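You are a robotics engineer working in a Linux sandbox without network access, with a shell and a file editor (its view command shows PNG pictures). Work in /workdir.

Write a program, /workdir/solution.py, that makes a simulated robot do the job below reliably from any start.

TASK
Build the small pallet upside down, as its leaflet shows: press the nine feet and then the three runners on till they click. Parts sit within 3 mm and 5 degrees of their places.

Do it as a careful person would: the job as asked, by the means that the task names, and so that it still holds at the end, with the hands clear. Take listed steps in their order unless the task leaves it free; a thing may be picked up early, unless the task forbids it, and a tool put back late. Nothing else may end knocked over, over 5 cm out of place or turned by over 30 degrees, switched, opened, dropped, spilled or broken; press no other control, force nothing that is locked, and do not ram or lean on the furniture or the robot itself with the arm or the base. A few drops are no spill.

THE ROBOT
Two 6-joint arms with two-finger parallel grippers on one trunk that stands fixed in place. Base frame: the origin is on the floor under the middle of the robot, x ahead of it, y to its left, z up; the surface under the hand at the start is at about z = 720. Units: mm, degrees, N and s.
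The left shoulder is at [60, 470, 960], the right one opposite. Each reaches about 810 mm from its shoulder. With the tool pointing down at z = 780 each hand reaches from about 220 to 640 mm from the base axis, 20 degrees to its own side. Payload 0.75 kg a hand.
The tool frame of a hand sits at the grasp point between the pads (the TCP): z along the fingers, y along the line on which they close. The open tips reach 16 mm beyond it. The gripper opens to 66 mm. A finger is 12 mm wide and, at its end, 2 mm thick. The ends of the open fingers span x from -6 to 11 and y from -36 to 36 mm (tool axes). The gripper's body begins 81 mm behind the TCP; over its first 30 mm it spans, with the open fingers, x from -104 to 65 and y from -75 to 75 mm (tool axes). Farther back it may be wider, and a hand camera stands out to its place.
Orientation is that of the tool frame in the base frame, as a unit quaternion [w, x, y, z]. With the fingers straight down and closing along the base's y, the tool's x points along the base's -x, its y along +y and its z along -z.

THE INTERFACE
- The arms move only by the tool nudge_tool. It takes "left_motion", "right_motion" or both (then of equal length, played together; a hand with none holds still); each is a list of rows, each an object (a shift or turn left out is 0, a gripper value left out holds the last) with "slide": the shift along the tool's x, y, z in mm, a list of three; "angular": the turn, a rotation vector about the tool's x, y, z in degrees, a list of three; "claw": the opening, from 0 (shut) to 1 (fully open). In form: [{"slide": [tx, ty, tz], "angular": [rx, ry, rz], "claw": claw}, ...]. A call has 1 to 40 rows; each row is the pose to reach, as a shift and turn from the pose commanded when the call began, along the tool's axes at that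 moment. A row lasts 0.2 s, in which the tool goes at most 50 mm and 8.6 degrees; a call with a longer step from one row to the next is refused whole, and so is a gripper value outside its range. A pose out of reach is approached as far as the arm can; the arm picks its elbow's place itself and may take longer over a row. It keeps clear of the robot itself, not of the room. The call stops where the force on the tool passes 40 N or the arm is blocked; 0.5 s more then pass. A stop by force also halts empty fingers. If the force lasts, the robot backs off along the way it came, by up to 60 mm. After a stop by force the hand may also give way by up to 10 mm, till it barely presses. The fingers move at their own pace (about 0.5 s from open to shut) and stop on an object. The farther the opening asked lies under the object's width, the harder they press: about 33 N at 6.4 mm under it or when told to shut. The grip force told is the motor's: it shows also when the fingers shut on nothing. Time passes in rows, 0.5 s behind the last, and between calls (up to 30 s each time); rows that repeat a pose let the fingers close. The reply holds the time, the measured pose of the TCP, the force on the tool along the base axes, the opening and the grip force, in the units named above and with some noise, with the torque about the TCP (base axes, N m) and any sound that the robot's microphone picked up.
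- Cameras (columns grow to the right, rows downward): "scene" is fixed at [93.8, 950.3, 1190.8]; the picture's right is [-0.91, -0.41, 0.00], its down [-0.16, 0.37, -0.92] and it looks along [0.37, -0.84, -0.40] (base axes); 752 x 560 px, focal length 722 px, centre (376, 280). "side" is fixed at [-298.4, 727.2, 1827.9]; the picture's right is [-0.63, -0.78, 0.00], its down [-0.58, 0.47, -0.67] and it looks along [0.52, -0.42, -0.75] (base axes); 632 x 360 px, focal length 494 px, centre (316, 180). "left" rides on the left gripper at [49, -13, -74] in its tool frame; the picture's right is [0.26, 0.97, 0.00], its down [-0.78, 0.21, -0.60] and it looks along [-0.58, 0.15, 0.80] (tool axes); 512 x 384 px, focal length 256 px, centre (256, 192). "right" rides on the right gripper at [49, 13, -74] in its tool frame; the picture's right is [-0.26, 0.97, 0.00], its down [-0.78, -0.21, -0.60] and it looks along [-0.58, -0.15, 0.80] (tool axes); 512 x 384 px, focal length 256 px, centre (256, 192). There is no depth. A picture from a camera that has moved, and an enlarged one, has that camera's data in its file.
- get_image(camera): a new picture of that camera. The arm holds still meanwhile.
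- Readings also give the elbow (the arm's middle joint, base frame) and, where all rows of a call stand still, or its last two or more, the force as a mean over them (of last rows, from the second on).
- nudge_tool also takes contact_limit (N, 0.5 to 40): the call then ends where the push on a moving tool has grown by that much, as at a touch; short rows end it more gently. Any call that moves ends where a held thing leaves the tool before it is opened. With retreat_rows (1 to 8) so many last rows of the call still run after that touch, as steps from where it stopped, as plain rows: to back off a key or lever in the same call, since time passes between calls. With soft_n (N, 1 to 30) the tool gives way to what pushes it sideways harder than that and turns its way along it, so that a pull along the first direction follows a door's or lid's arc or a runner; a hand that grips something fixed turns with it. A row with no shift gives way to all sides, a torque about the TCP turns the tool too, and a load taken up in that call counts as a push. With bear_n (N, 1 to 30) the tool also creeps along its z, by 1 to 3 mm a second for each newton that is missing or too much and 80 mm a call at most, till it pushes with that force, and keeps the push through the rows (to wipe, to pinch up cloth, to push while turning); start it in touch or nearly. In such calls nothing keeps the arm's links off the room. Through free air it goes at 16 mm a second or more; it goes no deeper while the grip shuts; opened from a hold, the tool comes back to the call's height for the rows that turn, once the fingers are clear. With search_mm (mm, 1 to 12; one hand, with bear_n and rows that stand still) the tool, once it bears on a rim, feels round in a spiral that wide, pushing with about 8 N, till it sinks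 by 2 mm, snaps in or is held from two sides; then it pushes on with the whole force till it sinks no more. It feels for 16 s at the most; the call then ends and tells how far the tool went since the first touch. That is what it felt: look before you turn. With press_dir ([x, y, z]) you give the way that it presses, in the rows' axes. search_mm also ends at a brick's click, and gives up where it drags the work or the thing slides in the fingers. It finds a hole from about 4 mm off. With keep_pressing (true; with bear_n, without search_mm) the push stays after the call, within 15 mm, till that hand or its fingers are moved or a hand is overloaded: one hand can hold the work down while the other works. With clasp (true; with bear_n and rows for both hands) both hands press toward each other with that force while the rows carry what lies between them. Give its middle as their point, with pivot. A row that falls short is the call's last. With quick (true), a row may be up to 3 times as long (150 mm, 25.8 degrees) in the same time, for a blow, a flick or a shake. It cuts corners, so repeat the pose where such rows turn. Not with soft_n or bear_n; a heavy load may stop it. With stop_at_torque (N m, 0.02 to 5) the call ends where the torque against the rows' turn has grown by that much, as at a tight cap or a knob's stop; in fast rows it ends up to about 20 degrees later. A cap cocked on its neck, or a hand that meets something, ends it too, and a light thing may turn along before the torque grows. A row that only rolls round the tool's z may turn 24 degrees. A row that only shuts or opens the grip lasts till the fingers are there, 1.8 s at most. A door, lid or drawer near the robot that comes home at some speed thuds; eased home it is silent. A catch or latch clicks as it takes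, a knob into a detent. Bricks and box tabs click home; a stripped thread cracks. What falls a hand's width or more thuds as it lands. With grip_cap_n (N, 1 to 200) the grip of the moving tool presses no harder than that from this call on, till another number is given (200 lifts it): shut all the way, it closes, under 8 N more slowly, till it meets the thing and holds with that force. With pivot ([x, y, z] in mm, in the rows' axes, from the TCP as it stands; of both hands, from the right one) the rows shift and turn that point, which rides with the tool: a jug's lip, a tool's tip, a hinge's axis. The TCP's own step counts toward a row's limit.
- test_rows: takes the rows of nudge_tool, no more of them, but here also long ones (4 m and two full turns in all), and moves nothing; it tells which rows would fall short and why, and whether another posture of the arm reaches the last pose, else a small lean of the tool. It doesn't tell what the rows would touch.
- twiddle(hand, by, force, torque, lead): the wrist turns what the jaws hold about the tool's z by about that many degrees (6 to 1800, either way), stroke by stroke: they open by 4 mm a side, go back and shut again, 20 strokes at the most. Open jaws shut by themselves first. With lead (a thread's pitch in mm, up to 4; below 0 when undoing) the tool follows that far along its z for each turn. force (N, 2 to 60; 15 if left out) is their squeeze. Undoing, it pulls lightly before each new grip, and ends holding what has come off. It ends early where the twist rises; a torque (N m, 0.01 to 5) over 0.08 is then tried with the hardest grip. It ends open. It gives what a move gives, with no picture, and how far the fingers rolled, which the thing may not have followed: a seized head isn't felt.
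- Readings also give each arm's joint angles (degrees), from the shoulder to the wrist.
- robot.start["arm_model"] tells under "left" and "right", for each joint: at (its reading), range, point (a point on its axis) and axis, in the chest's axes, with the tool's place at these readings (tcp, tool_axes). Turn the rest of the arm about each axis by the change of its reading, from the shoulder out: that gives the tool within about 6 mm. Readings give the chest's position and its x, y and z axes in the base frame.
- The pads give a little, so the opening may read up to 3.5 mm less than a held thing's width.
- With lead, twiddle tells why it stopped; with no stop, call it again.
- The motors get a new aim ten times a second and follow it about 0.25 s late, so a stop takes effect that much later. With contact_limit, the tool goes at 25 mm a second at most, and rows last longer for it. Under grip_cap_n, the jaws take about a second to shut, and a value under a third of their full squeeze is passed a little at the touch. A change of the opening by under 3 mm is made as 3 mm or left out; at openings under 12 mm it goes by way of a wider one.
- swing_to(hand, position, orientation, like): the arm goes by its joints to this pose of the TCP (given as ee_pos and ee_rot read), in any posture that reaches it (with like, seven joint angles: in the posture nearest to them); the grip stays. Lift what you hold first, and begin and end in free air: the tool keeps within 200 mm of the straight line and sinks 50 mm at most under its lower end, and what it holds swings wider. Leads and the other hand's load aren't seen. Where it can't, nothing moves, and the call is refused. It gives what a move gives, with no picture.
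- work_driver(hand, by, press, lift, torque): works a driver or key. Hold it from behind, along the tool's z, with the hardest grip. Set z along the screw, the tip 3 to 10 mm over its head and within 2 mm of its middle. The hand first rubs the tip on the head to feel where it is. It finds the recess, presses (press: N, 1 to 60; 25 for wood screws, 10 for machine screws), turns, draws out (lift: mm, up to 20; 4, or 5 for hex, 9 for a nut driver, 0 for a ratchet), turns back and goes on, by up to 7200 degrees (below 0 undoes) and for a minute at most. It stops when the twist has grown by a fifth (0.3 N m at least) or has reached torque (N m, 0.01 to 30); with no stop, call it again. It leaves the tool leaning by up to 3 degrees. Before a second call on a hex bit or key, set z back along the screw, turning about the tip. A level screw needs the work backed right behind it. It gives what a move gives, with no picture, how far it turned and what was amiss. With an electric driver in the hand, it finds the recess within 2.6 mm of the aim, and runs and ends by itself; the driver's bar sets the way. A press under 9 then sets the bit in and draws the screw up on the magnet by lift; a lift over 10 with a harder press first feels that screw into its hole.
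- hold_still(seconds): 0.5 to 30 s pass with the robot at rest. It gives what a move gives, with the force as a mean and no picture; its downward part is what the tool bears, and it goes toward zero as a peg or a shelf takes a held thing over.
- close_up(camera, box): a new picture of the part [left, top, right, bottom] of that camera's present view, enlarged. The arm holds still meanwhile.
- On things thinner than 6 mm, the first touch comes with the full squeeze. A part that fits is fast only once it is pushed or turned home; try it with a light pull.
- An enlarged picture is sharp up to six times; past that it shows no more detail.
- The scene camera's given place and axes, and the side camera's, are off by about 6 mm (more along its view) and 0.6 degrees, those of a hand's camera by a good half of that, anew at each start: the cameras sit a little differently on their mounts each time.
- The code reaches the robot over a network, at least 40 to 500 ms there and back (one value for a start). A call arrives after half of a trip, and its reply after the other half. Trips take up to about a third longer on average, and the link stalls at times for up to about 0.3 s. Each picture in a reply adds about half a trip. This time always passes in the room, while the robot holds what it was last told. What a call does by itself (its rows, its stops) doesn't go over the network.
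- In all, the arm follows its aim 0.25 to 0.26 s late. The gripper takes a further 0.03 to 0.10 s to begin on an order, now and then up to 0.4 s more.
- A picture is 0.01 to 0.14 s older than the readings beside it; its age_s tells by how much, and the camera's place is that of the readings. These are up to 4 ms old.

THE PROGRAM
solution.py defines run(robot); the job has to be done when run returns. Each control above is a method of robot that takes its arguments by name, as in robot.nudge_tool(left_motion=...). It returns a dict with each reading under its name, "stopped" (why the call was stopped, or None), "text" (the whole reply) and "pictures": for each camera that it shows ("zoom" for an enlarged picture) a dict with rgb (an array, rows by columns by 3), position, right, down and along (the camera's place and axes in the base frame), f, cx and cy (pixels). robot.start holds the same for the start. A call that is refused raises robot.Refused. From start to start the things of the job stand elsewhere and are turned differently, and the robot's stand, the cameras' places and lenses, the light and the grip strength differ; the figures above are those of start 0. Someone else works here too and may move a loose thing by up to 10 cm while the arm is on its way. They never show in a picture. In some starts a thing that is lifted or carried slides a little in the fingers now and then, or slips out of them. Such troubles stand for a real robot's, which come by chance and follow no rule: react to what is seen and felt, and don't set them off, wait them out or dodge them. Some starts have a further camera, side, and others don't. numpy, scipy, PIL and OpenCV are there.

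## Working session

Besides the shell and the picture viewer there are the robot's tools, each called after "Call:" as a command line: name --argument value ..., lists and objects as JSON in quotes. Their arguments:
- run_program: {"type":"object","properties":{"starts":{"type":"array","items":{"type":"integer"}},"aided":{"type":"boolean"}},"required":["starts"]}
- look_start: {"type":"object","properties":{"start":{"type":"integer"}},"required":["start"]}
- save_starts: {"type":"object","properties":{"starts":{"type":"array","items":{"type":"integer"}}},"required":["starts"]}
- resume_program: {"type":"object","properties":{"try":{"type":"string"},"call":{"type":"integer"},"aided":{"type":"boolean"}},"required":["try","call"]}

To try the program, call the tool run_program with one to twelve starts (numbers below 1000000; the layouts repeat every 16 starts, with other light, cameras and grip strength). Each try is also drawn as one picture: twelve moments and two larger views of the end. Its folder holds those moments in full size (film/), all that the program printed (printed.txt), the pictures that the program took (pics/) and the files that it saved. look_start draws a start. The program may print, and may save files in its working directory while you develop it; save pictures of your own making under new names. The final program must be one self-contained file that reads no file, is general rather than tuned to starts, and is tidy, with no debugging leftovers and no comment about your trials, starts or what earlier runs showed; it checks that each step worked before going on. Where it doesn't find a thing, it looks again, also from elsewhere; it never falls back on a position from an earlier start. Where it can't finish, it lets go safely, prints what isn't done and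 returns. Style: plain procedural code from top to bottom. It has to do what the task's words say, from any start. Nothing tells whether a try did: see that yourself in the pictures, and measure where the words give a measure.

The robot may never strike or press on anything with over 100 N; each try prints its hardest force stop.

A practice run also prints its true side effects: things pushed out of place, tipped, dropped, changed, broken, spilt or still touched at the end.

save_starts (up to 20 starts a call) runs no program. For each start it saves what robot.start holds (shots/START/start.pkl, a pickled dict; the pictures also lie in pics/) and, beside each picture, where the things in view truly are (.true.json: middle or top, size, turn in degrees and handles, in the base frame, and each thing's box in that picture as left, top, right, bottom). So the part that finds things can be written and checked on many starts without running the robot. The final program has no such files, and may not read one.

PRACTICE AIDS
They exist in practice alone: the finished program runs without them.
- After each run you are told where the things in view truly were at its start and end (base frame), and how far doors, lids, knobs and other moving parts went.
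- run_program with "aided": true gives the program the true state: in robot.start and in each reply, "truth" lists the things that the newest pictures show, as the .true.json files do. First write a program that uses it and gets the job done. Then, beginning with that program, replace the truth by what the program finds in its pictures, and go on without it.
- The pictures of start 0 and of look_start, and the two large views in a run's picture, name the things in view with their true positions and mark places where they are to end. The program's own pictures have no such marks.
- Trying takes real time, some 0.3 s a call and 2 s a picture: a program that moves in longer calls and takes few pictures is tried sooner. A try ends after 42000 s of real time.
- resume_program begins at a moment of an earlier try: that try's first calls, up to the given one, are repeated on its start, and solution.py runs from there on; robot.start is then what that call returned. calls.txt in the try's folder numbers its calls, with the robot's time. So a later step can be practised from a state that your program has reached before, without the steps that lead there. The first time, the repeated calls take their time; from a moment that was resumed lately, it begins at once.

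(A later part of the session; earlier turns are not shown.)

View /workdir/v/sc1.png

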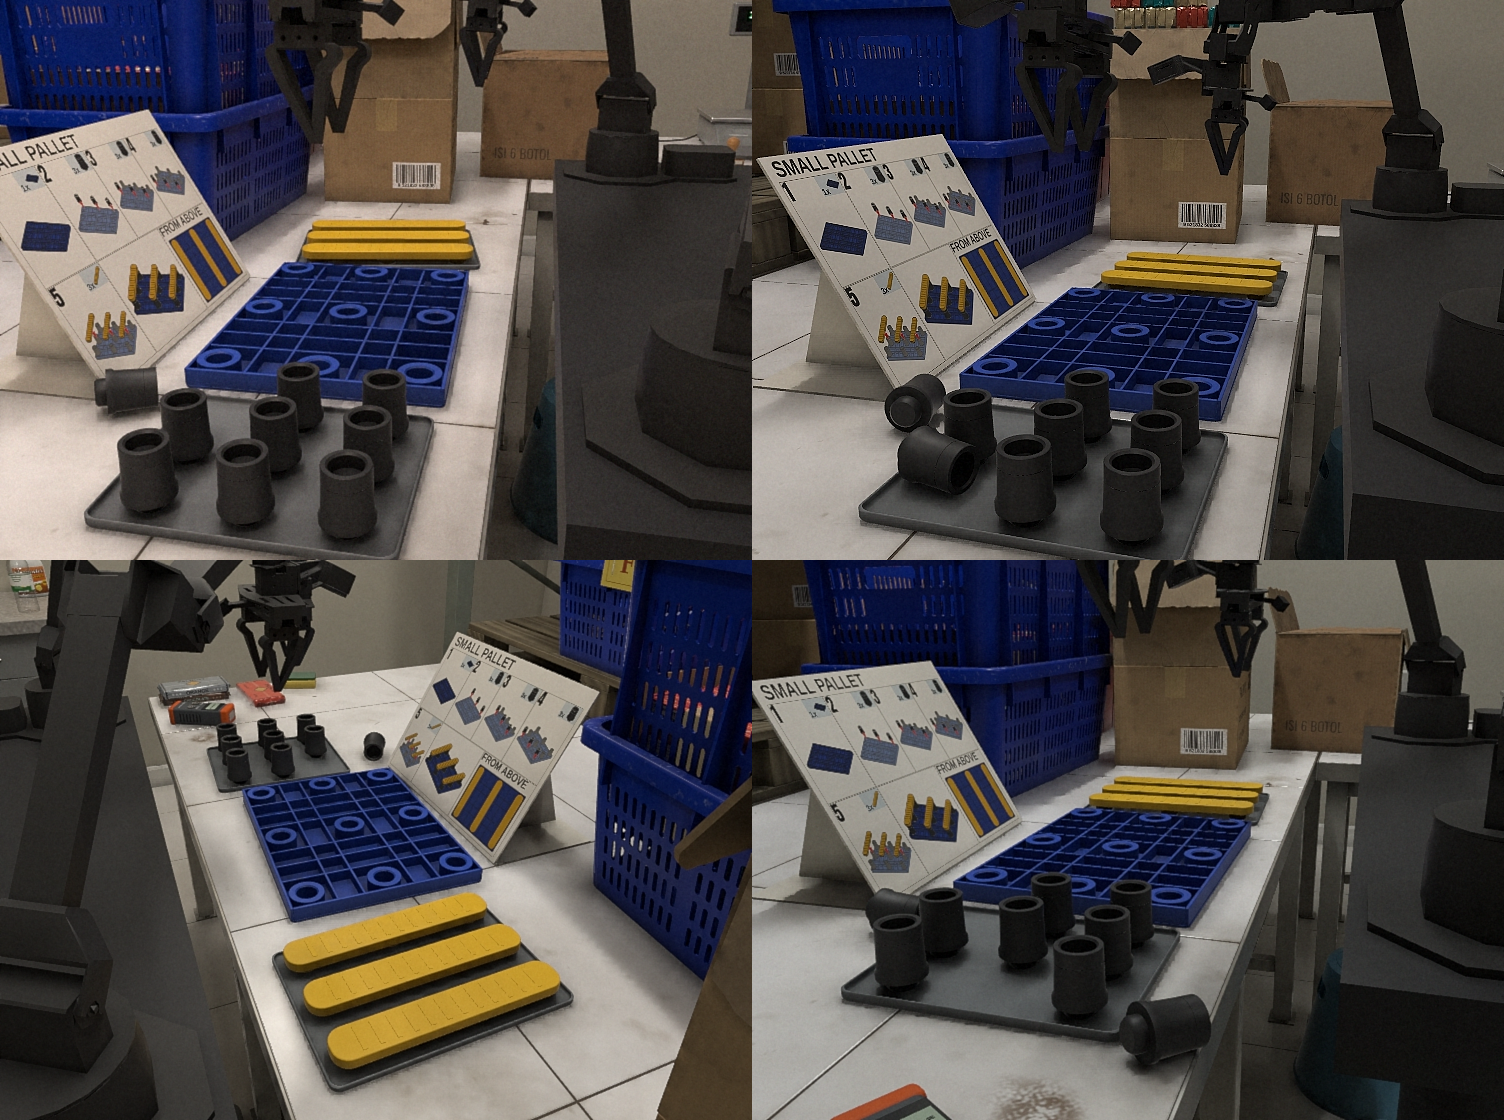

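View /workdir/v/sc2.png

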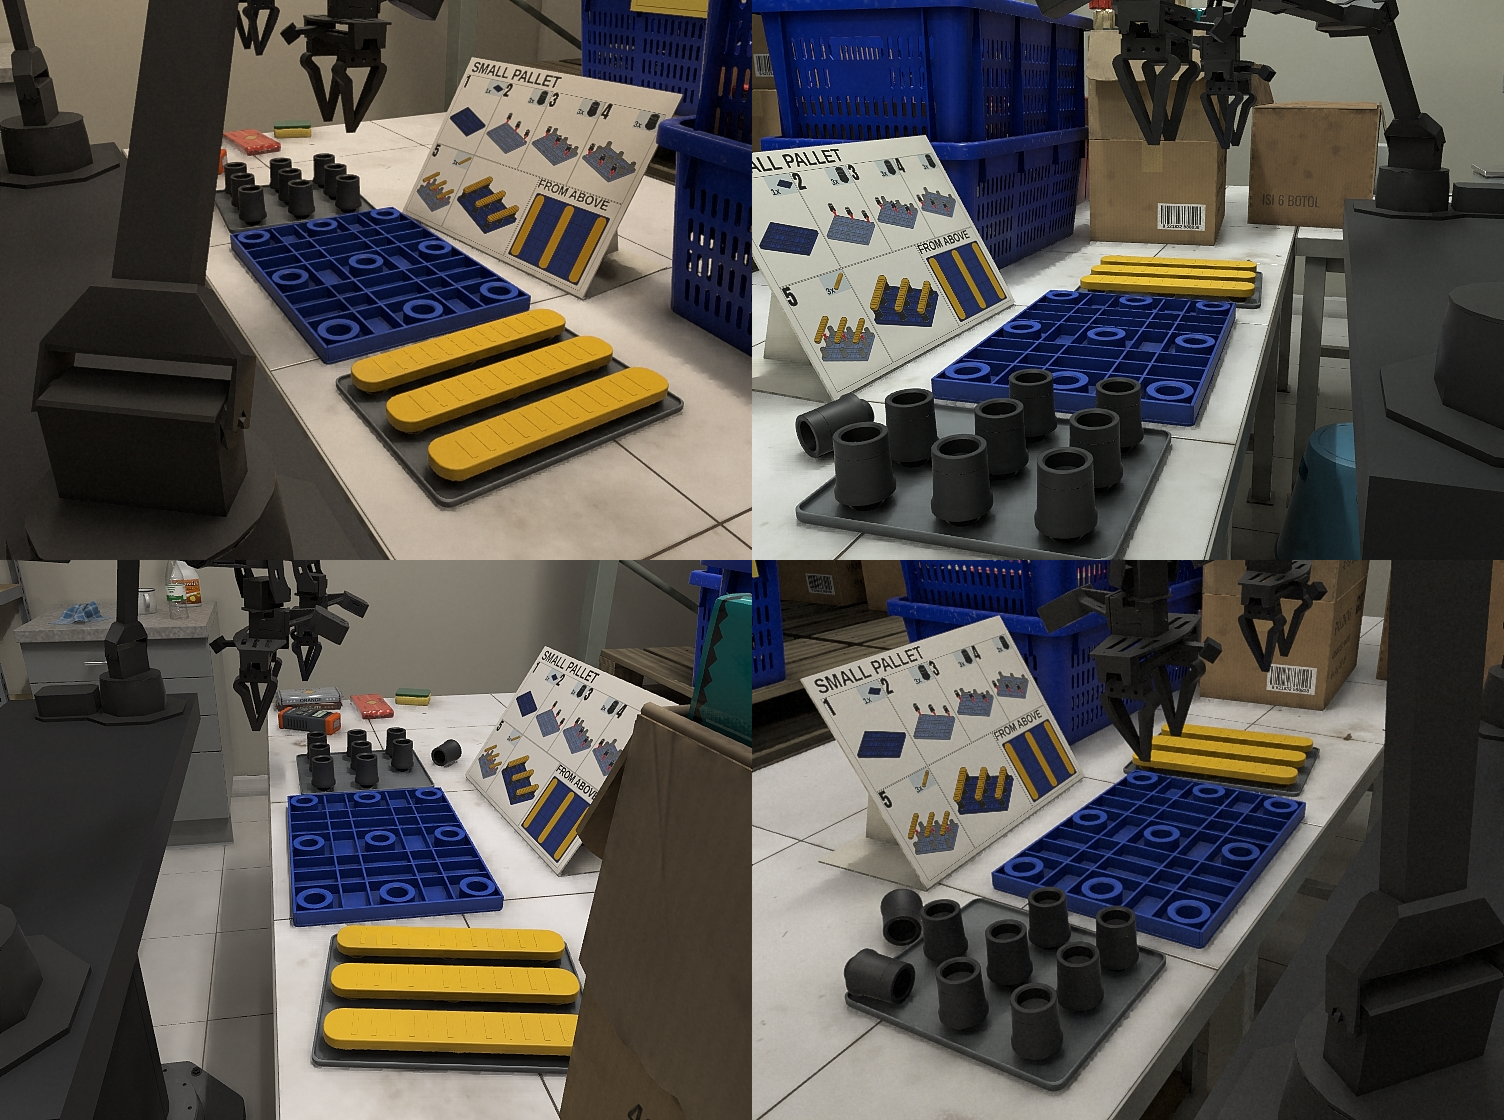

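View /workdir/v/sc3.png

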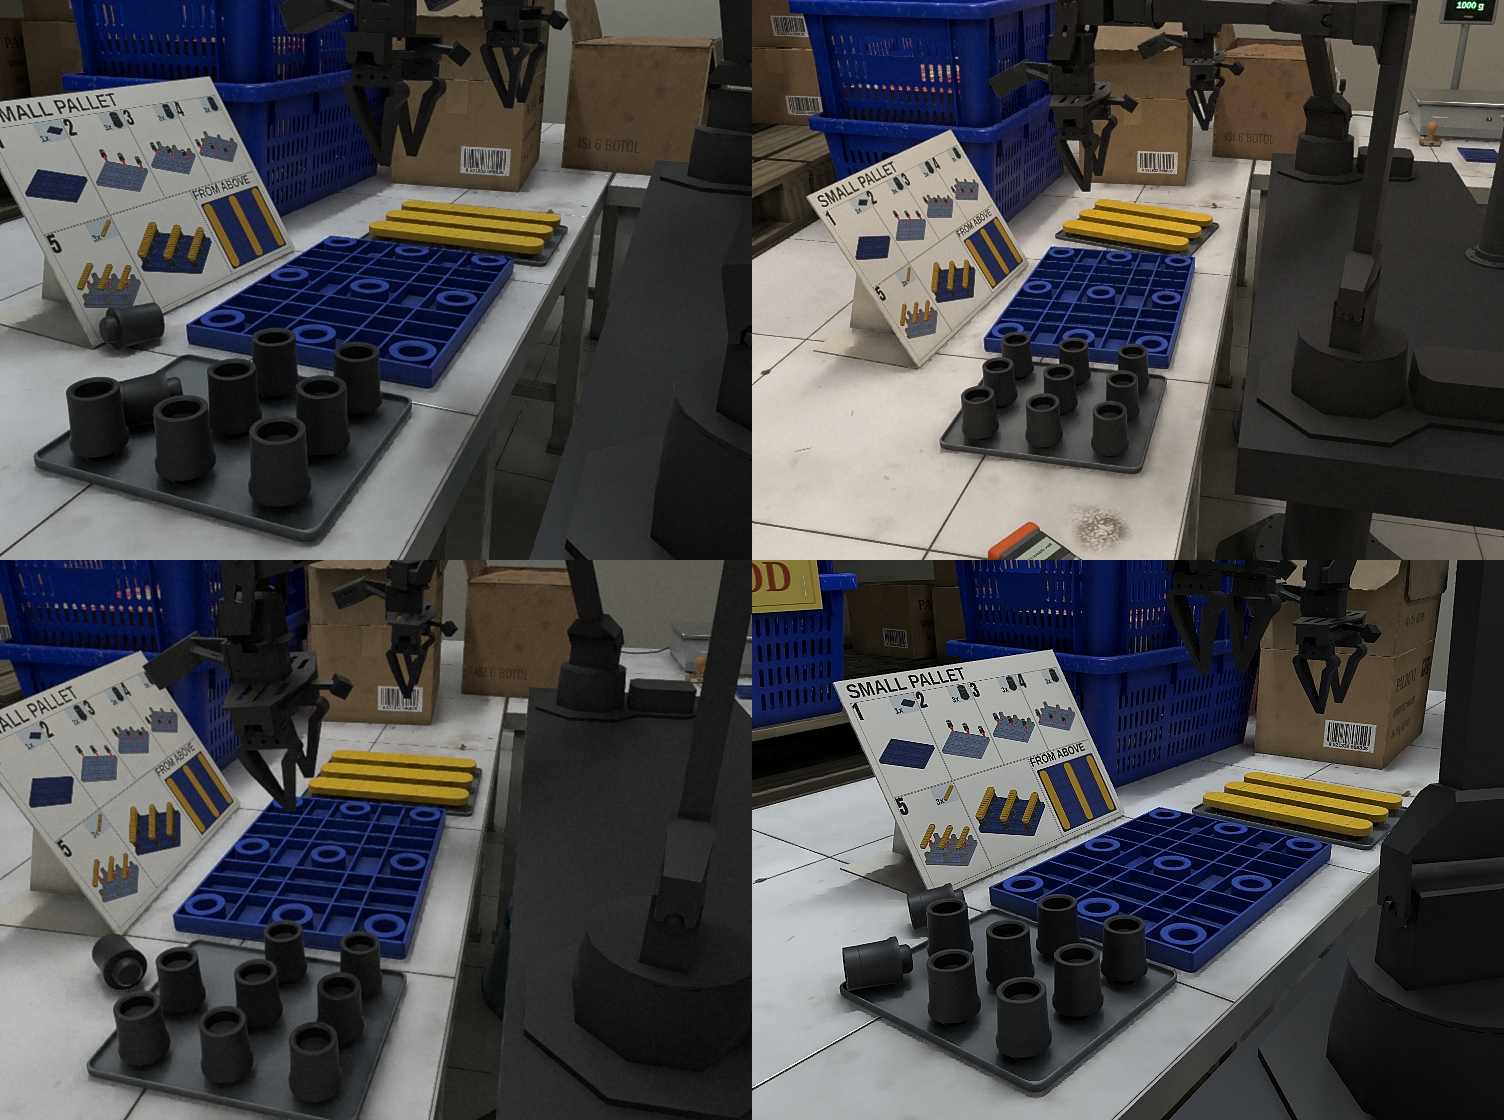

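```bash
cd /workdir; cat > solution.py <<'EOF'
import numpy as np, pickle
from PIL import Image
def run(robot):
    print(dir(robot))
    for i,box in enumerate([[0,20,310,320],[60,20,260,170],[60,170,310,320],[320,430,430,540],[60,310,170,400],[120,350,280,470],[180,240,330,330],[330,120,560,220]]):
        r=robot.close_up(camera='scene',box=box)
        print(r['text'])
        p=r['pictures']['zoom']
        print({k:v for k,v in p.items() if k!='rgb'},p['rgb'].shape)
        Image.fromarray(p['rgb']).save(f'z{i}.png')
    r=robot.nudge_tool(left_motion=[{'slide':[0,0,10]}])
    print(r['text'], list(r.keys()), list(r['pictures']))
    r=robot.test_rows(left_motion=[{'slide':[0,0,10]},{'slide':[-600,0,10]}])
    print(r)
    r=robot.get_image(camera='left')
    print(r['text'], list(r.keys()), list(r['pictures']))
    r=robot.close_up(camera='left',box=[128,96,384,288])
    p=r['pictures']['zoom']
    print({k:v for k,v in p.items() if k!='rgb'},p['rgb'].shape)
    print(r['truth'])
EOF
```

```text
(no output)
```

Call:
run_program --starts '[1]' --aided true

```text
start 1: the program ran to its end; ended at 12 s after 12 calls; force stops 0; side effects: none; picture: runs/002_start1/film.png
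truly, at the start (base frame, mm): pallet deck middle [456.0, 75.0, 733.0], turned -92.0 degrees; pallet foot middle [274.0, 515.0, 743.0], turned -132.0 degrees; pallet foot middle [342.0, 420.0, 756.0], turned -90.0 degrees; pallet foot middle [342.0, 344.0, 756.0], turned -90.0 degrees; pallet foot middle [430.0, 496.0, 756.0], turned -90.0 degrees; pallet foot middle [430.0, 420.0, 756.0], turned -90.0 degrees; pallet foot middle [430.0, 344.0, 756.0], turned -90.0 degrees; pallet foot middle [518.0, 496.0, 756.0], turned -90.0 degrees; pallet foot middle [518.0, 420.0, 756.0], turned -90.0 degrees; pallet foot middle [606.0, 423.0, 743.0], turned 142.0 degrees; pallet runner middle [440.0, -197.0, 737.0], turned -91.0 degrees; pallet runner middle [438.0, -275.0, 737.0], turned -91.0 degrees; pallet runner middle [436.0, -353.0, 737.0], turned -91.0 degrees; foot tray middle [430.0, 420.0, 725.0], turned -90.0 degrees; runner tray middle [438.0, -275.0, 724.0], turned -91.0 degrees; pallet leaflet middle [735.0, 112.0, 853.0], turned -90.0 degrees
truly, at the end (base frame, mm): pallet deck middle [456.0, 75.0, 733.0], turned -92.0 degrees; pallet foot middle [274.0, 515.0, 743.0], turned -132.0 degrees; pallet foot middle [342.0, 420.0, 756.0], turned -90.0 degrees; pallet foot middle [342.0, 344.0, 756.0], turned -90.0 degrees; pallet foot middle [430.0, 496.0, 756.0], turned -90.0 degrees; pallet foot middle [430.0, 420.0, 756.0], turned -90.0 degrees; pallet foot middle [430.0, 344.0, 756.0], turned -90.0 degrees; pallet foot middle [518.0, 496.0, 756.0], turned -90.0 degrees; pallet foot middle [518.0, 420.0, 756.0], turned -90.0 degrees; pallet foot middle [606.0, 423.0, 743.0], turned 142.0 degrees; pallet runner middle [440.0, -197.0, 737.0], turned -91.0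 degrees; pallet runner middle [438.0, -275.0, 737.0], turned -91.0 degrees; pallet runner middle [436.0, -353.0, 737.0], turned -91.0 degrees; foot tray middle [430.0, 420.0, 725.0], turned -90.0 degrees; runner tray middle [438.0, -275.0, 724.0], turned -91.0 degrees; pallet leaflet middle [735.0, 112.0, 853.0], turned -90.0 degrees
8,  286.9, 1058.8]), 'right': array([-0.2559,  0.9667,  0.    ]), 'down': array([0.778 , 0.206 , 0.5937]), 'along': array([ 0.5738,  0.152 , -0.8048]), 'f': 512.5, 'cx': 256.0, 'cy': 192.0, 'age_s': 0.03} (384, 512, 3)
[{'name': 'pallet deck', 'centre': [456.0, 75.0, 733.0], 'size': [400.0, 300.0, 26.0], 'yaw': -92.0, 'tilt': 0, 'foot_top_z': [720.0, 746.0]}, {'name': 'pallet foot', 'centre': [274.0, 515.0, 743.0], 'size': [49.0, 49.0, 64.0], 'yaw': -132.0, 'tilt': 93, 'foot_top_z': [716.0, 771.0]}, {'name': 'pallet foot', 'centre': [342.0, 420.0, 756.0], 'size': [49.0, 49.0, 64.0], 'yaw': -90.0, 'tilt': 0, 'foot_top_z': [724.0, 788.0]}, {'name': 'pallet foot', 'centre': [342.0, 344.0, 756.0], 'size': [49.0, 49.0, 64.0], 'yaw': -90.0, 'tilt': 0, 'foot_top_z': [724.0, 788.0]}, {'name': 'pallet foot', 'centre': [430.0, 496.0, 756.0], 'size': [49.0, 49.0, 64.0], 'yaw': -90.0, 'tilt': 0, 'foot_top_z': [724.0, 788.0]}, {'name': 'pallet foot', 'centre': [430.0, 420.0, 756.0], 'size': [49.0, 49.0, 64.0], 'yaw': -90.0, 'tilt': 0, 'foot_top_z': [724.0, 788.0]}, {'name': 'pallet foot', 'centre': [430.0, 344.0, 756.0], 'size': [49.0, 49.0, 64.0], 'yaw': -90.0, 'tilt': 0, 'foot_top_z': [724.0, 788.0]}, {'name': 'pallet foot', 'centre': [518.0, 496.0, 756.0], 'size': [49.0, 49.0, 64.0], 'yaw': -90.0, 'tilt': 0, 'foot_top_z': [724.0, 788.0]}, {'name': 'pallet foot', 'centre': [518.0, 420.0, 756.0], 'size': [49.0, 49.0, 64.0], 'yaw': -90.0, 'tilt': 0, 'foot_top_z':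 [724.0, 788.0]}, {'name': 'pallet foot', 'centre': [606.0, 423.0, 743.0], 'size': [49.0, 49.0, 64.0], 'yaw': 142.0, 'tilt': 93, 'foot_top_z': [712.0, 775.0]}, {'name': 'pallet runner', 'centre': [440.0, -197.0, 737.0], 'size': [48.0, 288.0, 26.0], 'yaw': -91.0, 'tilt': 0, 'foot_top_z': [724.0, 750.0]}, {'name': 'pallet runner', 'centre': [438.0, -275.0, 737.0], 'size': [48.0, 288.0, 26.0], 'yaw': -91.0, 'tilt': 0, 'foot_top_z': [724.0, 750.0]}, {'name': 'pallet runner', 'centre': [436.0, -353.0, 737.0], 'size': [48.0, 288.0, 26.0], 'yaw': -91.0, 'tilt': 0, 'foot_top_z': [724.0, 750.0]}, {'name': 'foot tray', 'centre': [430.0, 420.0, 725.0], 'size': [225.0, 270.0, 11.0], 'yaw': -90.0, 'tilt': 0, 'foot_top_z': [720.0, 731.0]}, {'name': 'runner tray', 'centre': [438.0, -275.0, 724.0], 'size': [225.0, 310.0, 9.0], 'yaw': -91.0, 'tilt': 0, 'foot_top_z': [720.0, 729.0]}, {'name': 'pallet leaflet', 'centre': [735.0, 112.0, 853.0], 'size': [420.0, 193.0, 265.0], 'yaw': -90.0, 'tilt': 0, 'foot_top_z': [720.0, 985.0]}]
```

Call:
look_start --start 12

```text
time: 0.0
left_ee_pos: [380.8, 171.7, 972.3]
left_ee_rot: [-0.005, 0.001, 1.0, 0.004]
left_wrist_force: [-0.1, 0.8, -0.1]
left_wrist_torque: [-0.02, 0.03, 0.02]
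left_grip_width: 65.9
left_finger_force: 0.0
left_joint angles: [42.9, 17.4, 0.0, 83.5, 0.0, 79.9, 42.7]
left_elbow: [167.1, 370.0, 1229.2]
right_ee_pos: [337.0, -108.3, 993.7]
right_ee_rot: [-0.004, 0.0, 1.0, -0.006]
right_wrist_force: [-0.4, 0.8, -1.1]
right_wrist_torque: [0.04, 0.0, 0.01]
right_grip_width: 65.9
right_finger_force: 0.1
right_joint angles: [52.6, 20.3, 0.0, 74.9, 0.0, 85.7, 52.5]
right_elbow: [156.9, -343.1, 1221.2]
chest position: [0.1, -0.1, 960.2]
chest axes: [[1.0, -0.0002, 0.0], [0.0002, 1.0, 0.0], [0.0, 0.0, 1.0]]
pictures: runs/003_start12/pics/000_scene.png, runs/003_start12/pics/000_right.png, runs/003_start12/pics/000_left.png, runs/003_start12/pics/000_side.png
```

```bash
cd /workdir; ls -R runs/002_start1; head -c 5000 runs/002_start1/printed.txt; cat runs/002_start1/calls.txt
```

```text
runs/002_start1:
calls.txt
film
film.png
pics
printed.txt
solution.py
z0.png
z1.png
z2.png
z3.png
z4.png
z5.png
z6.png
z7.png

runs/002_start1/film:
00_0s.png
01_0s.png
02_6s.png
03_6s.png
04_6s.png
05_6s.png
06_11s.png
07_11s.png
08_11s.png
09_11s.png
10_12s.png
11_12s.png

runs/002_start1/pics:
000_left.json
000_left.png
000_right.json
000_right.png
000_scene.json
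000_scene.png
000_side.json
000_side.png
001_zoom.json
001_zoom.png
002_zoom.json
002_zoom.png
003_zoom.json
003_zoom.png
004_zoom.json
004_zoom.png
005_zoom.json
005_zoom.png
006_zoom.json
006_zoom.png
008_zoom.json
008_zoom.png
009_zoom.json
009_zoom.png
012_left.json
012_left.png
013_zoom.json
013_zoom.png
['Refused', '__class__', '__copy__', '__deepcopy__', '__delattr__', '__dict__', '__dir__', '__doc__', '__eq__', '__firstlineno__', '__format__', '__ge__', '__getattr__', '__getattribute__', '__getstate__', '__gt__', '__hash__', '__init__', '__init_subclass__', '__le__', '__lt__', '__module__', '__ne__', '__new__', '__reduce__', '__reduce_ex__', '__repr__', '__setattr__', '__sizeof__', '__static_attributes__', '__str__', '__subclasshook__', '__weakref__', '_answer', '_n', 'start']
1.87 times; it has an f, cx and cy of its own
{'position': array([ 102.3,  974.1, 1211.6]), 'right': array([-0.9336, -0.3583,  0.    ]), 'down': array([-0.1687,  0.4395, -0.8822]), 'along': array([ 0.3161, -0.8237, -0.4708]), 'f': 1436.0, 'cx': 701.9, 'cy': 485.3, 'age_s': 0.087} (560, 752, 3)
3.73 times; it has an f, cx and cy of its own
{'position': array([ 102.3,  974.1, 1211.6]), 'right': array([-0.9336, -0.3583,  0.    ]), 'down': array([-0.1687,  0.4395, -0.8822]), 'along': array([ 0.3161, -0.8237, -0.4708]), 'f': 2872.0, 'cx': 1182.4, 'cy': 970.7, 'age_s': 0.122} (560, 752, 3)
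3.01 times; it has an f, cx and cy of its own
{'position': array([ 102.3,  974.1, 1211.6]), 'right': array([-0.9336, -0.3583,  0.    ]), 'down': array([-0.1687,  0.4395, -0.8822]), 'along': array([ 0.3161, -0.8237, -0.4708]), 'f': 2314.0, 'cx': 950.5, 'cy': 385.3, 'age_s': 0.087} (560, 752, 3)
5.09 times; it has an f, cx and cy of its own
{'position': array([ 102.3,  974.1, 1211.6]), 'right': array([-0.9336, -0.3583,  0.    ]), 'down': array([-0.1687,  0.4395, -0.8822]), 'along': array([ 0.3161, -0.8237, -0.4708]), 'f': 3916.4, 'cx': 381.1, 'cy': -763.6, 'age_s': 0.098} (560, 752, 3)
6.22 times; it has an f, cx and cy of its own
{'position': array([ 102.3,  974.1, 1211.6]), 'right': array([-0.9336, -0.3583,  0.    ]), 'down': array([-0.1687,  0.4395, -0.8822]), 'along': array([ 0.3161, -0.8237, -0.4708]), 'f': 4786.7, 'cx': 2000.0, 'cy': -186.7, 'age_s': 0.099} (560, 752, 3)
4.67 times; it has an f, cx and cy of its own
{'position': array([ 102.3,  974.1, 1211.6]), 'right': array([-0.9336, -0.3583,  0.    ]), 'down': array([-0.1687,  0.4395, -0.8822]), 'along': array([ 0.3161, -0.8237, -0.4708]), 'f': 3590.0, 'cx': 1197.3, 'cy': -326.7, 'age_s': 0.104} (560, 752, 3)
5.01 times; it has an f, cx and cy of its own
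{'position': array([ 102.3,  974.1, 1211.6]), 'right': array([-0.9336, -0.3583,  0.    ]), 'down': array([-0.1687,  0.4395, -0.8822]), 'along': array([ 0.3161, -0.8237, -0.4708]), 'f': 3856.7, 'cx': 982.6, 'cy': 254.9, 'age_s': 0.109} (560, 752, 3)
3.27 times; it has an f, cx and cy of its own
{'position': array([ 102.3,  974.1, 1211.6]), 'right': array([-0.9336, -0.3583,  0.    ]), 'down': array([-0.1687,  0.4395, -0.8822]), 'along': array([ 0.3161, -0.8237, -0.4708]), 'f': 2515.3, 'cx': 150.4, 'cy': 639.7, 'age_s': 0.114} (560, 752, 3)
time: 9.2
left_ee_pos: [358.5, 299.2, 983.8]
left_ee_rot: [-0.002, 0.001, 1.0, 0.0]
left_wrist_force: [1.3, -0.4, 3.5]
left_wrist_torque: [0.08, 0.25, 0.02]
left_grip_width: 66.0
left_finger_force: 0.1
left_joint angles: [29.7, -0.9, 0.0, 105.9, 0.1, 75.2, 29.6]
left_elbow: [106.8, 443.0, 1261.0]
right_ee_pos: [354.1, -2.3, 970.4]
right_ee_rot: [-0.004, -0.001, 1.0, -0.008]
right_wrist_force: [3.8, 6.3, 3.3]
right_wrist_torque: [-0.16, 0.12, -0.01]
right_grip_width: 66.0
right_finger_force: 0.0
right_joint angles: [57.8, 47.1, 0.0, 33.4, 0.0, 100.5, 57.7]
right_elbow: [199.0, -249.8, 1121.0]
left joints allow a turn about the tool's z of: [200.0, -140.0]
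chest position: [0.1, 0.1, 960.3]
chest axes: [[1.0, 0.0, 0.0], [0.0, 1.0, 0.0], [0.0, 0.0, 1.0]] ['stopped', 'text', 'time', 'left_ee_pos', 'left_ee_rot', 'left_wrist_force', 'left_wrist_torque', 'left_grip_width', 'left_finger_force', 'left_joint angles', 'left_elbow', 'right_ee_pos', 'right_ee_rot', 'right_wrist_force', 'right_wrist_torque', 'right_grip_width', 'right_finger_force', 'right_joint angles', 'right_elbow', "left joints allow a turn about the tool's z of", 'chest position', 'chest axes', 'truth', 'pictures'] []
{'stopped': None, 'text': 'left hand would fall short: row 2 (row 2: the arm is stretched; short by 358.0 mm and 0.0 degrees; no clear posture reaches the last pose from here)', 'left hand would fall short': 'row 2 (row 2: the arm is stretched; short by 358.0 mm and 0.0 degrees; no clear posture reaches the last pose from here)', 'truth': [{'name': 'pallet deck', 'centre': [456.0, 75.0, 733.0], 'size': [400.0, 300.0, 26.0], 'yaw': -92.0, 'tilt': 0, 'foot_top_z': [720.0, 746.0]}, {'name': 'pallet foot', 'centre': [274.0, 515.0, 743.0], 'size': [49.0, 49.0, 64.0], 'yaw': -132.0, 'tilt': 93, 'foot_top_z': [716.0, 771.0]}, {'name': 'pallet foot', 'centre': [342.0, 420.0, 756.0], 'size': [49.0, 49.0, 64.0], 'yaw': -90.0, 'tilt': 0, 'foot_top_z': [724.0, 788.0]}, {'name': 'pallet foot', 'centre': [342.0, 344.0, 756.0], 'size': [49.0, 49.0, 64.0], 'yaw': -90.0, 'tilt': 0, 'foot_top_z': [724.0, 788.0]}, {'name': 'pallet foot', 'centre': [430.0, 4961 0.3 s close_up
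2 1.2 s close_up
3 2.4 s close_up
4 3.4 s close_up
5 4.5 s close_up
6 5.6 s close_up
7 6.6 s close_up
8 7.5 s close_up
9 9.2 s nudge_tool
10 9.8 s test_rows
11 10.3 s get_image
12 11.1 s close_up
```

View /workdir/runs/002_start1/film.png

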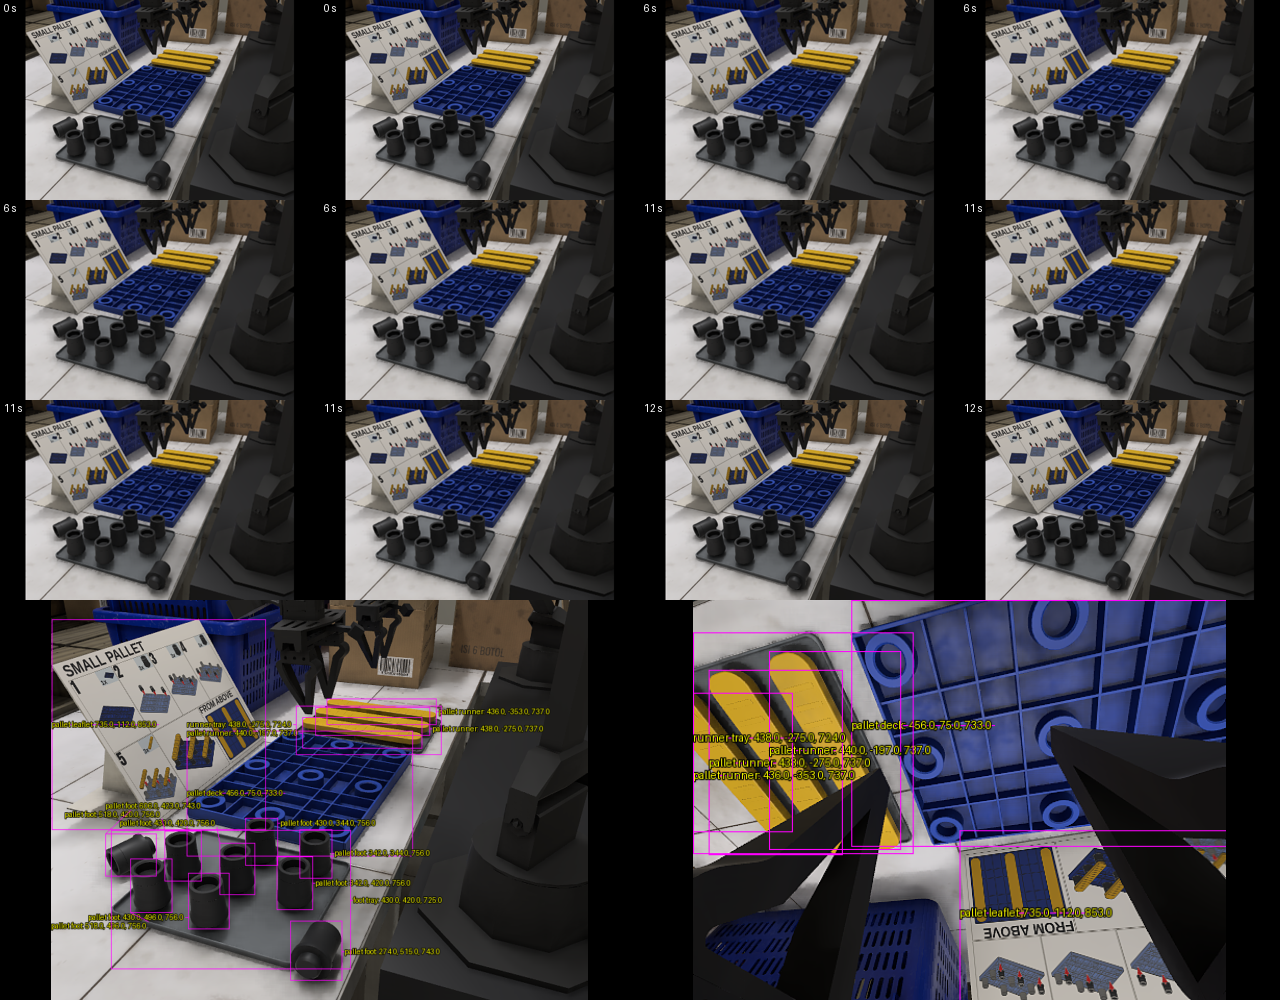

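```bash
cd /workdir; cat > mont.py <<'EOF'
import sys
from PIL import Image, ImageDraw
def mont(files,out,cols=2,scale=1.0,label=True):
    ims=[Image.open(f).convert('RGB') for f in files]
    ims=[i.resize((int(i.width*scale),int(i.height*scale)),Image.LANCZOS) for i in ims]
    w=max(i.width for i in ims);h=max(i.height for i in ims)
    rows=(len(ims)+cols-1)//cols
    im=Image.new('RGB',(w*cols,h*rows))
    for k,i in enumerate(ims):
        if label: ImageDraw.Draw(i).text((3,3),files[k].split('/')[-1],fill=(255,0,255))
        im.paste(i,((k%cols)*w,(k//cols)*h))
    im.save(out)
if __name__=='__main__':
    mont(sys.argv[4:],sys.argv[1],int(sys.argv[2]),float(sys.argv[3]))
EOF
python3 mont.py v/a.png 2 1 runs/002_start1/z{1,2,3,4}.png;python3 mont.py v/b.png 2 1 runs/002_start1/z{5,6,7}.png runs/002_start1/pics/013_zoom.png
```

```text
(no output)
```

View /workdir/v/a.png

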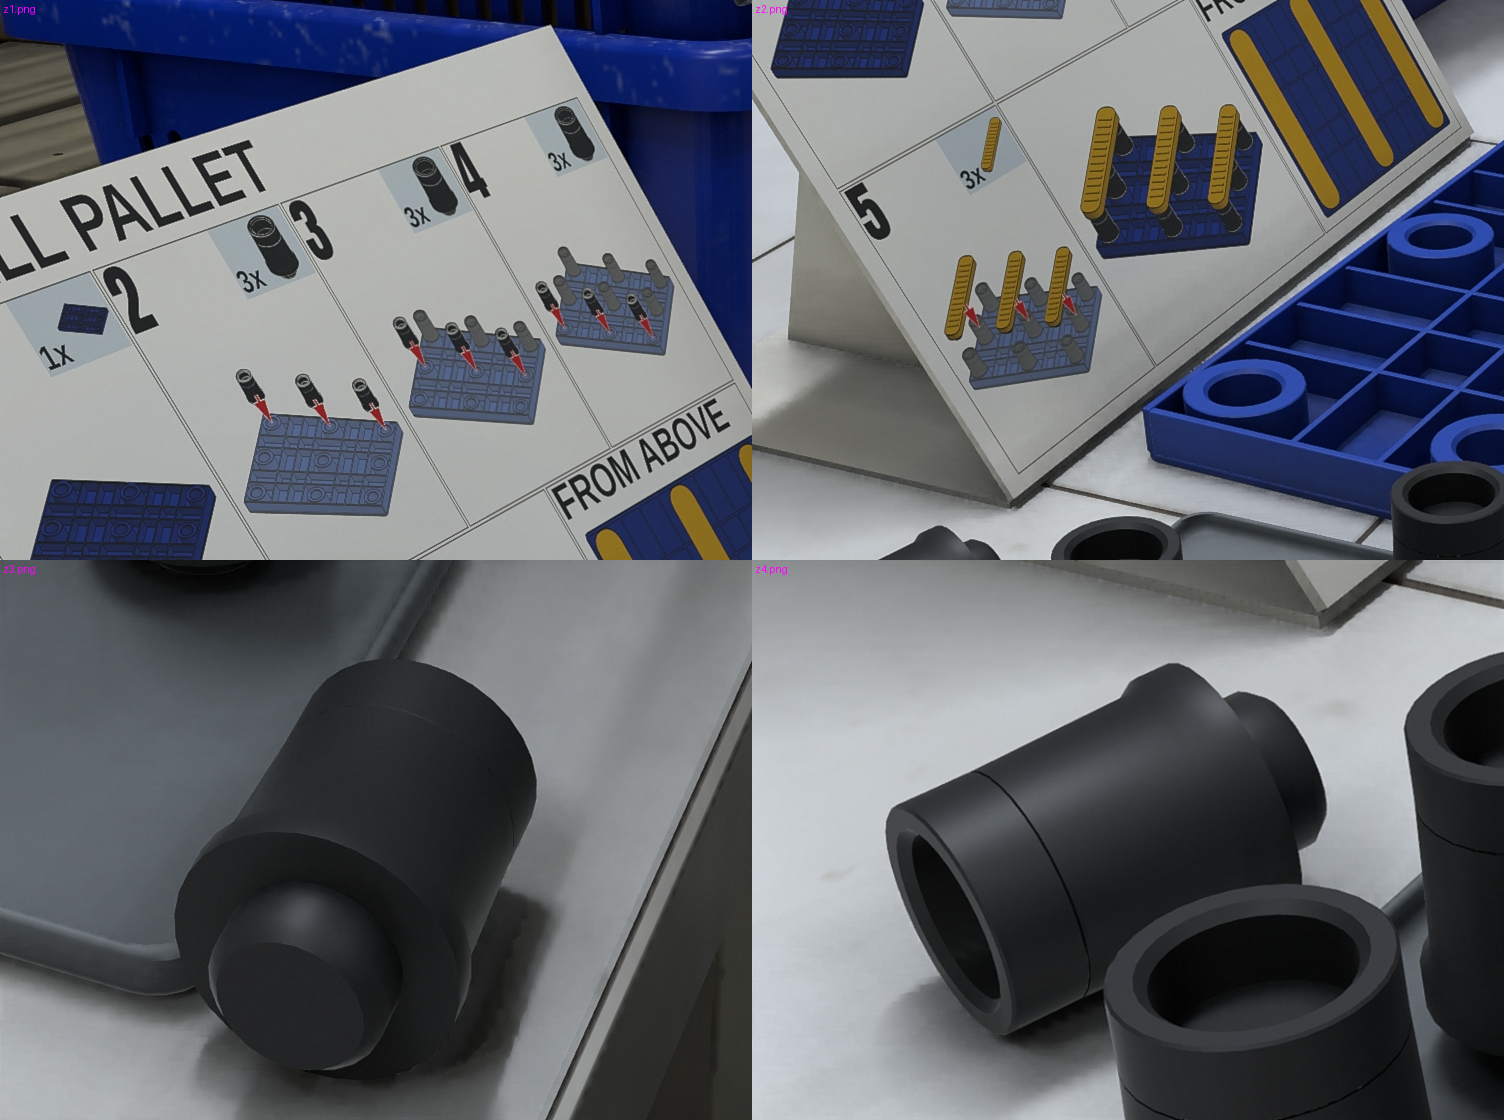

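View /workdir/v/b.png

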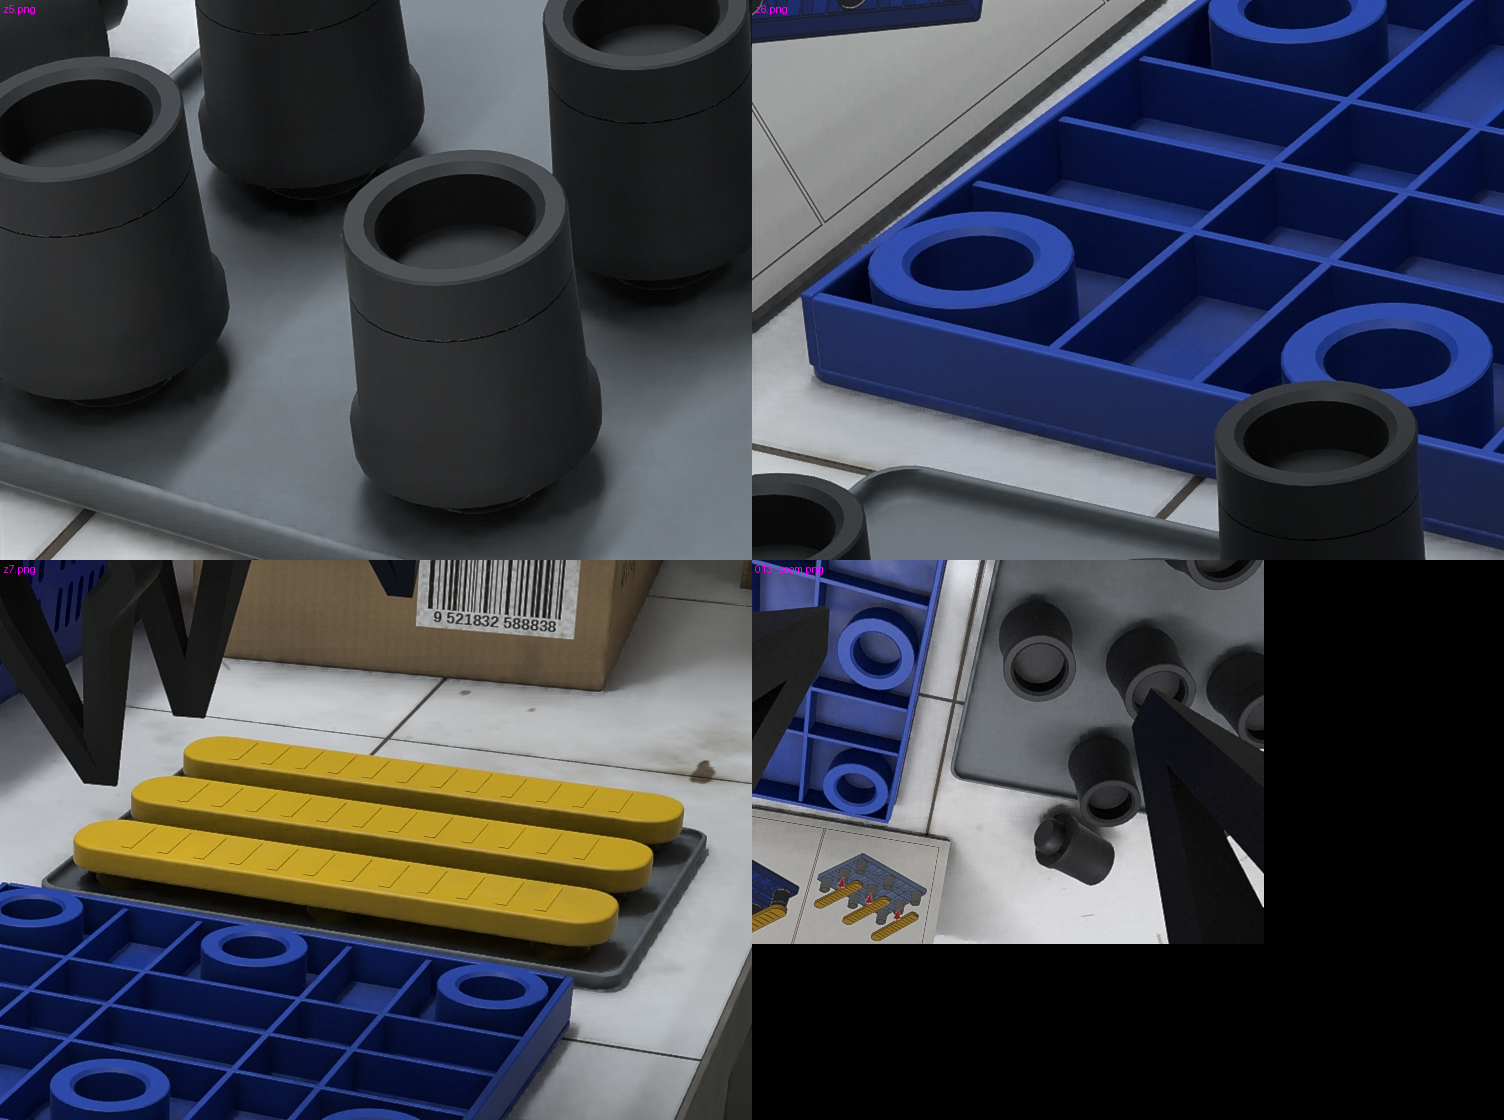

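```bash
cd /workdir; cat > kin.py <<'EOF'
import numpy as np, pickle
from scipy.spatial.transform import Rotation as Rot
def q2R(q): return Rot.from_quat([q[1],q[2],q[3],q[0]]).as_matrix()
def fk(m,q,chest=np.array([0,0,960.])):
    R=np.eye(3);t=np.zeros(3);pts=[];axs=[]
    for j in range(7):
        a=np.array(m['axis'][j]);p=np.array(m['point'][j])
        pts.append(R@p+t+chest);axs.append(R@a)
        if np.linalg.norm(a)<.5: continue
        Rj=Rot.from_rotvec(a/np.linalg.norm(a)*np.radians(q[j]-m['at'][j])).as_matrix()
        t=R@(p-Rj@p)+t;R=R@Rj
    return R@np.array(m['tcp'])+t+chest, R@np.array(m['tool_axes']).T, np.array(pts),np.array(axs)
if __name__=='__main__':
    np.set_printoptions(precision=3,suppress=True,linewidth=150)
    for i in [0,1,2,3]:
        s=pickle.load(open(f'shots/{i}/start.pkl','rb'))
        for h in ('left','right'):
            m=s['arm_model'][h]
            p,R,pts,ax=fk(m,np.zeros(7))
            print(i,h,p,R.T.ravel());
            if i==0: print(pts,ax)
            Rm=q2R(s[h+'_ee_rot']);c=s['pictures'][h]
            print('   cam',Rm.T@(c['position']-s[h+'_ee_pos']),Rm.T@c['right'],Rm.T@c['down'],Rm.T@c['along'])
EOF
python3 kin.py
```

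```text
0 left [ 119.513  469.98  1759.699] [ 1.    -0.001  0.001  0.001  1.    -0.    -0.001  0.     1.   ]
[[  60.     470.     912.   ]
 [  60.     470.     960.   ]
 [  60.     470.     960.   ]
 [ 119.563  469.973 1259.972]
 [ 119.538  470.028 1459.99 ]
 [ 119.525  469.946 1559.98 ]
 [ 119.565  469.977 1664.69 ]] [[ 0.  0. -1.]
 [-0.  1.  0.]
 [ 0.  0.  0.]
 [-0.  1.  0.]
 [-0.  0. -1.]
 [-0.  1.  0.]
 [ 0. -0. -1.]]
   cam [ 48.304 -12.897 -75.131] [0.255 0.967 0.002] [-0.777  0.206 -0.595] [-0.576  0.151  0.803]
0 right [ 119.451 -470.098 1759.741] [ 1.     0.001  0.001 -0.001  1.    -0.    -0.001  0.     1.   ]
[[  60.    -470.     911.9  ]
 [  60.    -470.     960.   ]
 [  60.    -470.     960.   ]
 [ 119.514 -470.053 1260.006]
 [ 119.551 -470.022 1460.043]
 [ 119.561 -470.035 1560.021]
 [ 119.505 -470.04  1664.731]] [[ 0.  0.  1.]
 [-0.  1.  0.]
 [ 0.  0.  0.]
 [-0.  1.  0.]
 [ 0. -0.  1.]
 [ 0.  1.  0.]
 [ 0.  0.  1.]]
   cam [ 48.898  12.203 -74.663] [-0.255  0.967  0.001] [-0.777 -0.205 -0.596] [-0.576 -0.152  0.803]
1 left [ 119.544  469.99  1759.651] [ 1.    -0.001  0.001  0.001  1.     0.    -0.001 -0.     1.   ]
   cam [ 48.977 -12.745 -75.188] [0.257 0.966 0.001] [-0.775  0.207 -0.596] [-0.577  0.152  0.803]
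1 right [ 119.412 -469.994 1759.702] [ 1.     0.001  0.001 -0.001  1.    -0.    -0.001  0.     1.   ]
   cam [ 48.673  13.696 -74.982] [-0.256  0.967  0.002] [-0.776 -0.204 -0.597] [-0.577 -0.154  0.802]
2 left [ 119.445  470.052 1759.769] [ 1.    -0.001  0.001  0.001  1.    -0.    -0.001  0.     1.   ]
   cam [ 48.601 -13.099 -74.967] [ 0.257  0.966 -0.   ] [-0.776  0.206 -0.597] [-0.576  0.154  0.803]
2 right [ 119.354 -469.995 1759.759] [ 1.     0.001  0.001 -0.001  1.    -0.    -0.001  0.     1.   ]
   cam [ 48.801  12.499 -74.967] [-0.255  0.967 -0.001] [-0.776 -0.205 -0.597] [-0.577 -0.151  0.802]
3 left [ 119.388  470.048 1759.764] [ 1.    -0.001  0.001  0.001  1.    -0.    -0.001  0.     1.   ]
   cam [ 48.35  -13.05  -74.747] [ 0.257  0.967 -0.   ] [-0.776  0.206 -0.597] [-0.577  0.153  0.802]
3 right [ 119.466 -469.958 1759.832] [ 1.     0.001  0.001 -0.001  1.    -0.    -0.001  0.     1.   ]
   cam [ 48.397  12.645 -74.794] [-0.256  0.967 -0.   ] [-0.776 -0.205 -0.596] [-0.576 -0.152  0.803]
```

```bash
cd /workdir; cat > solution.py <<'EOF'
import numpy as np, pickle
from scipy.spatial.transform import Rotation as Rot
np.set_printoptions(precision=1,suppress=True,linewidth=150)
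def q2R(q): return Rot.from_quat([q[1],q[2],q[3],q[0]]).as_matrix()
DOWN=np.diag([-1.,1,-1])
def ori(yaw,tilt,roll=0):
    return (Rot.from_euler('z',yaw,degrees=True)*Rot.from_euler('y',-tilt,degrees=True)).as_matrix()@DOWN@Rot.from_euler('z',roll,degrees=True).as_matrix()
cmd={}
def goto(robot,h,p,R,claw=None):
    p0,R0=cmd[h]
    d=R0.T@(p-p0); w=np.degrees(Rot.from_matrix(R0.T@R).as_rotvec())
    n=int(max(np.linalg.norm(d)/25,np.linalg.norm(w)/5,1))+2
    rows=[]
    for i in range(1,n+1):
        s=0.5-0.5*np.cos(np.pi*i/n)
        row={'slide':(d*s).tolist(),'angular':(w*s).tolist()}
        if claw is not None: row['claw']=claw
        rows.append(row)
    r=robot.nudge_tool(**{h+'_motion':rows})
    cmd[h]=(np.array(p,float),R)
    e=np.array(r[h+'_ee_pos'])-p; ew=np.degrees(Rot.from_matrix(q2R(r[h+'_ee_rot'])@R.T).as_rotvec())
    print(h,p,'err',e,ew,'F',r[h+'_wrist_force'],r['stopped'],r['time'])
    return r
def run(robot):
    s=robot.start
    log=[]
    for h in ('left','right'): cmd[h]=(np.array(s[h+'_ee_pos']),q2R(s[h+'_ee_rot']))
    deck=[t for t in s['truth'] if t['name']=='pallet deck'][0]
    cx,cy,_=deck['centre']
    rng=np.random.default_rng(1)
    goto(robot,'right',np.array([330,-330,1000.]),ori(20,0))
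    for h,sg in (('left',1),('right',-1)):
        for k in range(22):
            while True:
                p=np.array([cx+rng.uniform(-190,20),cy+sg*rng.uniform(-40,230),rng.uniform(830,980)])
                az=np.degrees(np.arctan2(p[1]-470*sg,p[0]-60))
                tilt=rng.uniform(-20,35); yaw=az+rng.uniform(-25,25)
                R=ori(yaw,tilt,rng.uniform(-30,30) if k%2 else 0)
                w=p-200*R[:,2]-np.array([60,470*sg,960])
                cam=p+R@np.array([49,-13*sg,-75]); al=R@np.array([-.576,.152*sg,.803])
                v=np.array([cx,cy,746])-cam; v/=np.linalg.norm(v)
                if np.linalg.norm(w)<585 and v@al>0.9: break
            r=goto(robot,h,p,R)
            im=robot.get_image(camera=h)
            log.append(dict(h=h,cmd=(p,R),r={k:v for k,v in r.items() if k not in('pictures','truth')},im=im['pictures'][h],r2={k:v for k,v in im.items() if k not in('pictures','truth')}))
        goto(robot,h,np.array([330,400*sg,1000.]),ori(-20*sg,0))
    print(im['text'])
    pickle.dump(dict(log=log,truth=s['truth'],model=s['arm_model']),open('log.pkl','wb'))
EOF
```

```text
(no output)
```

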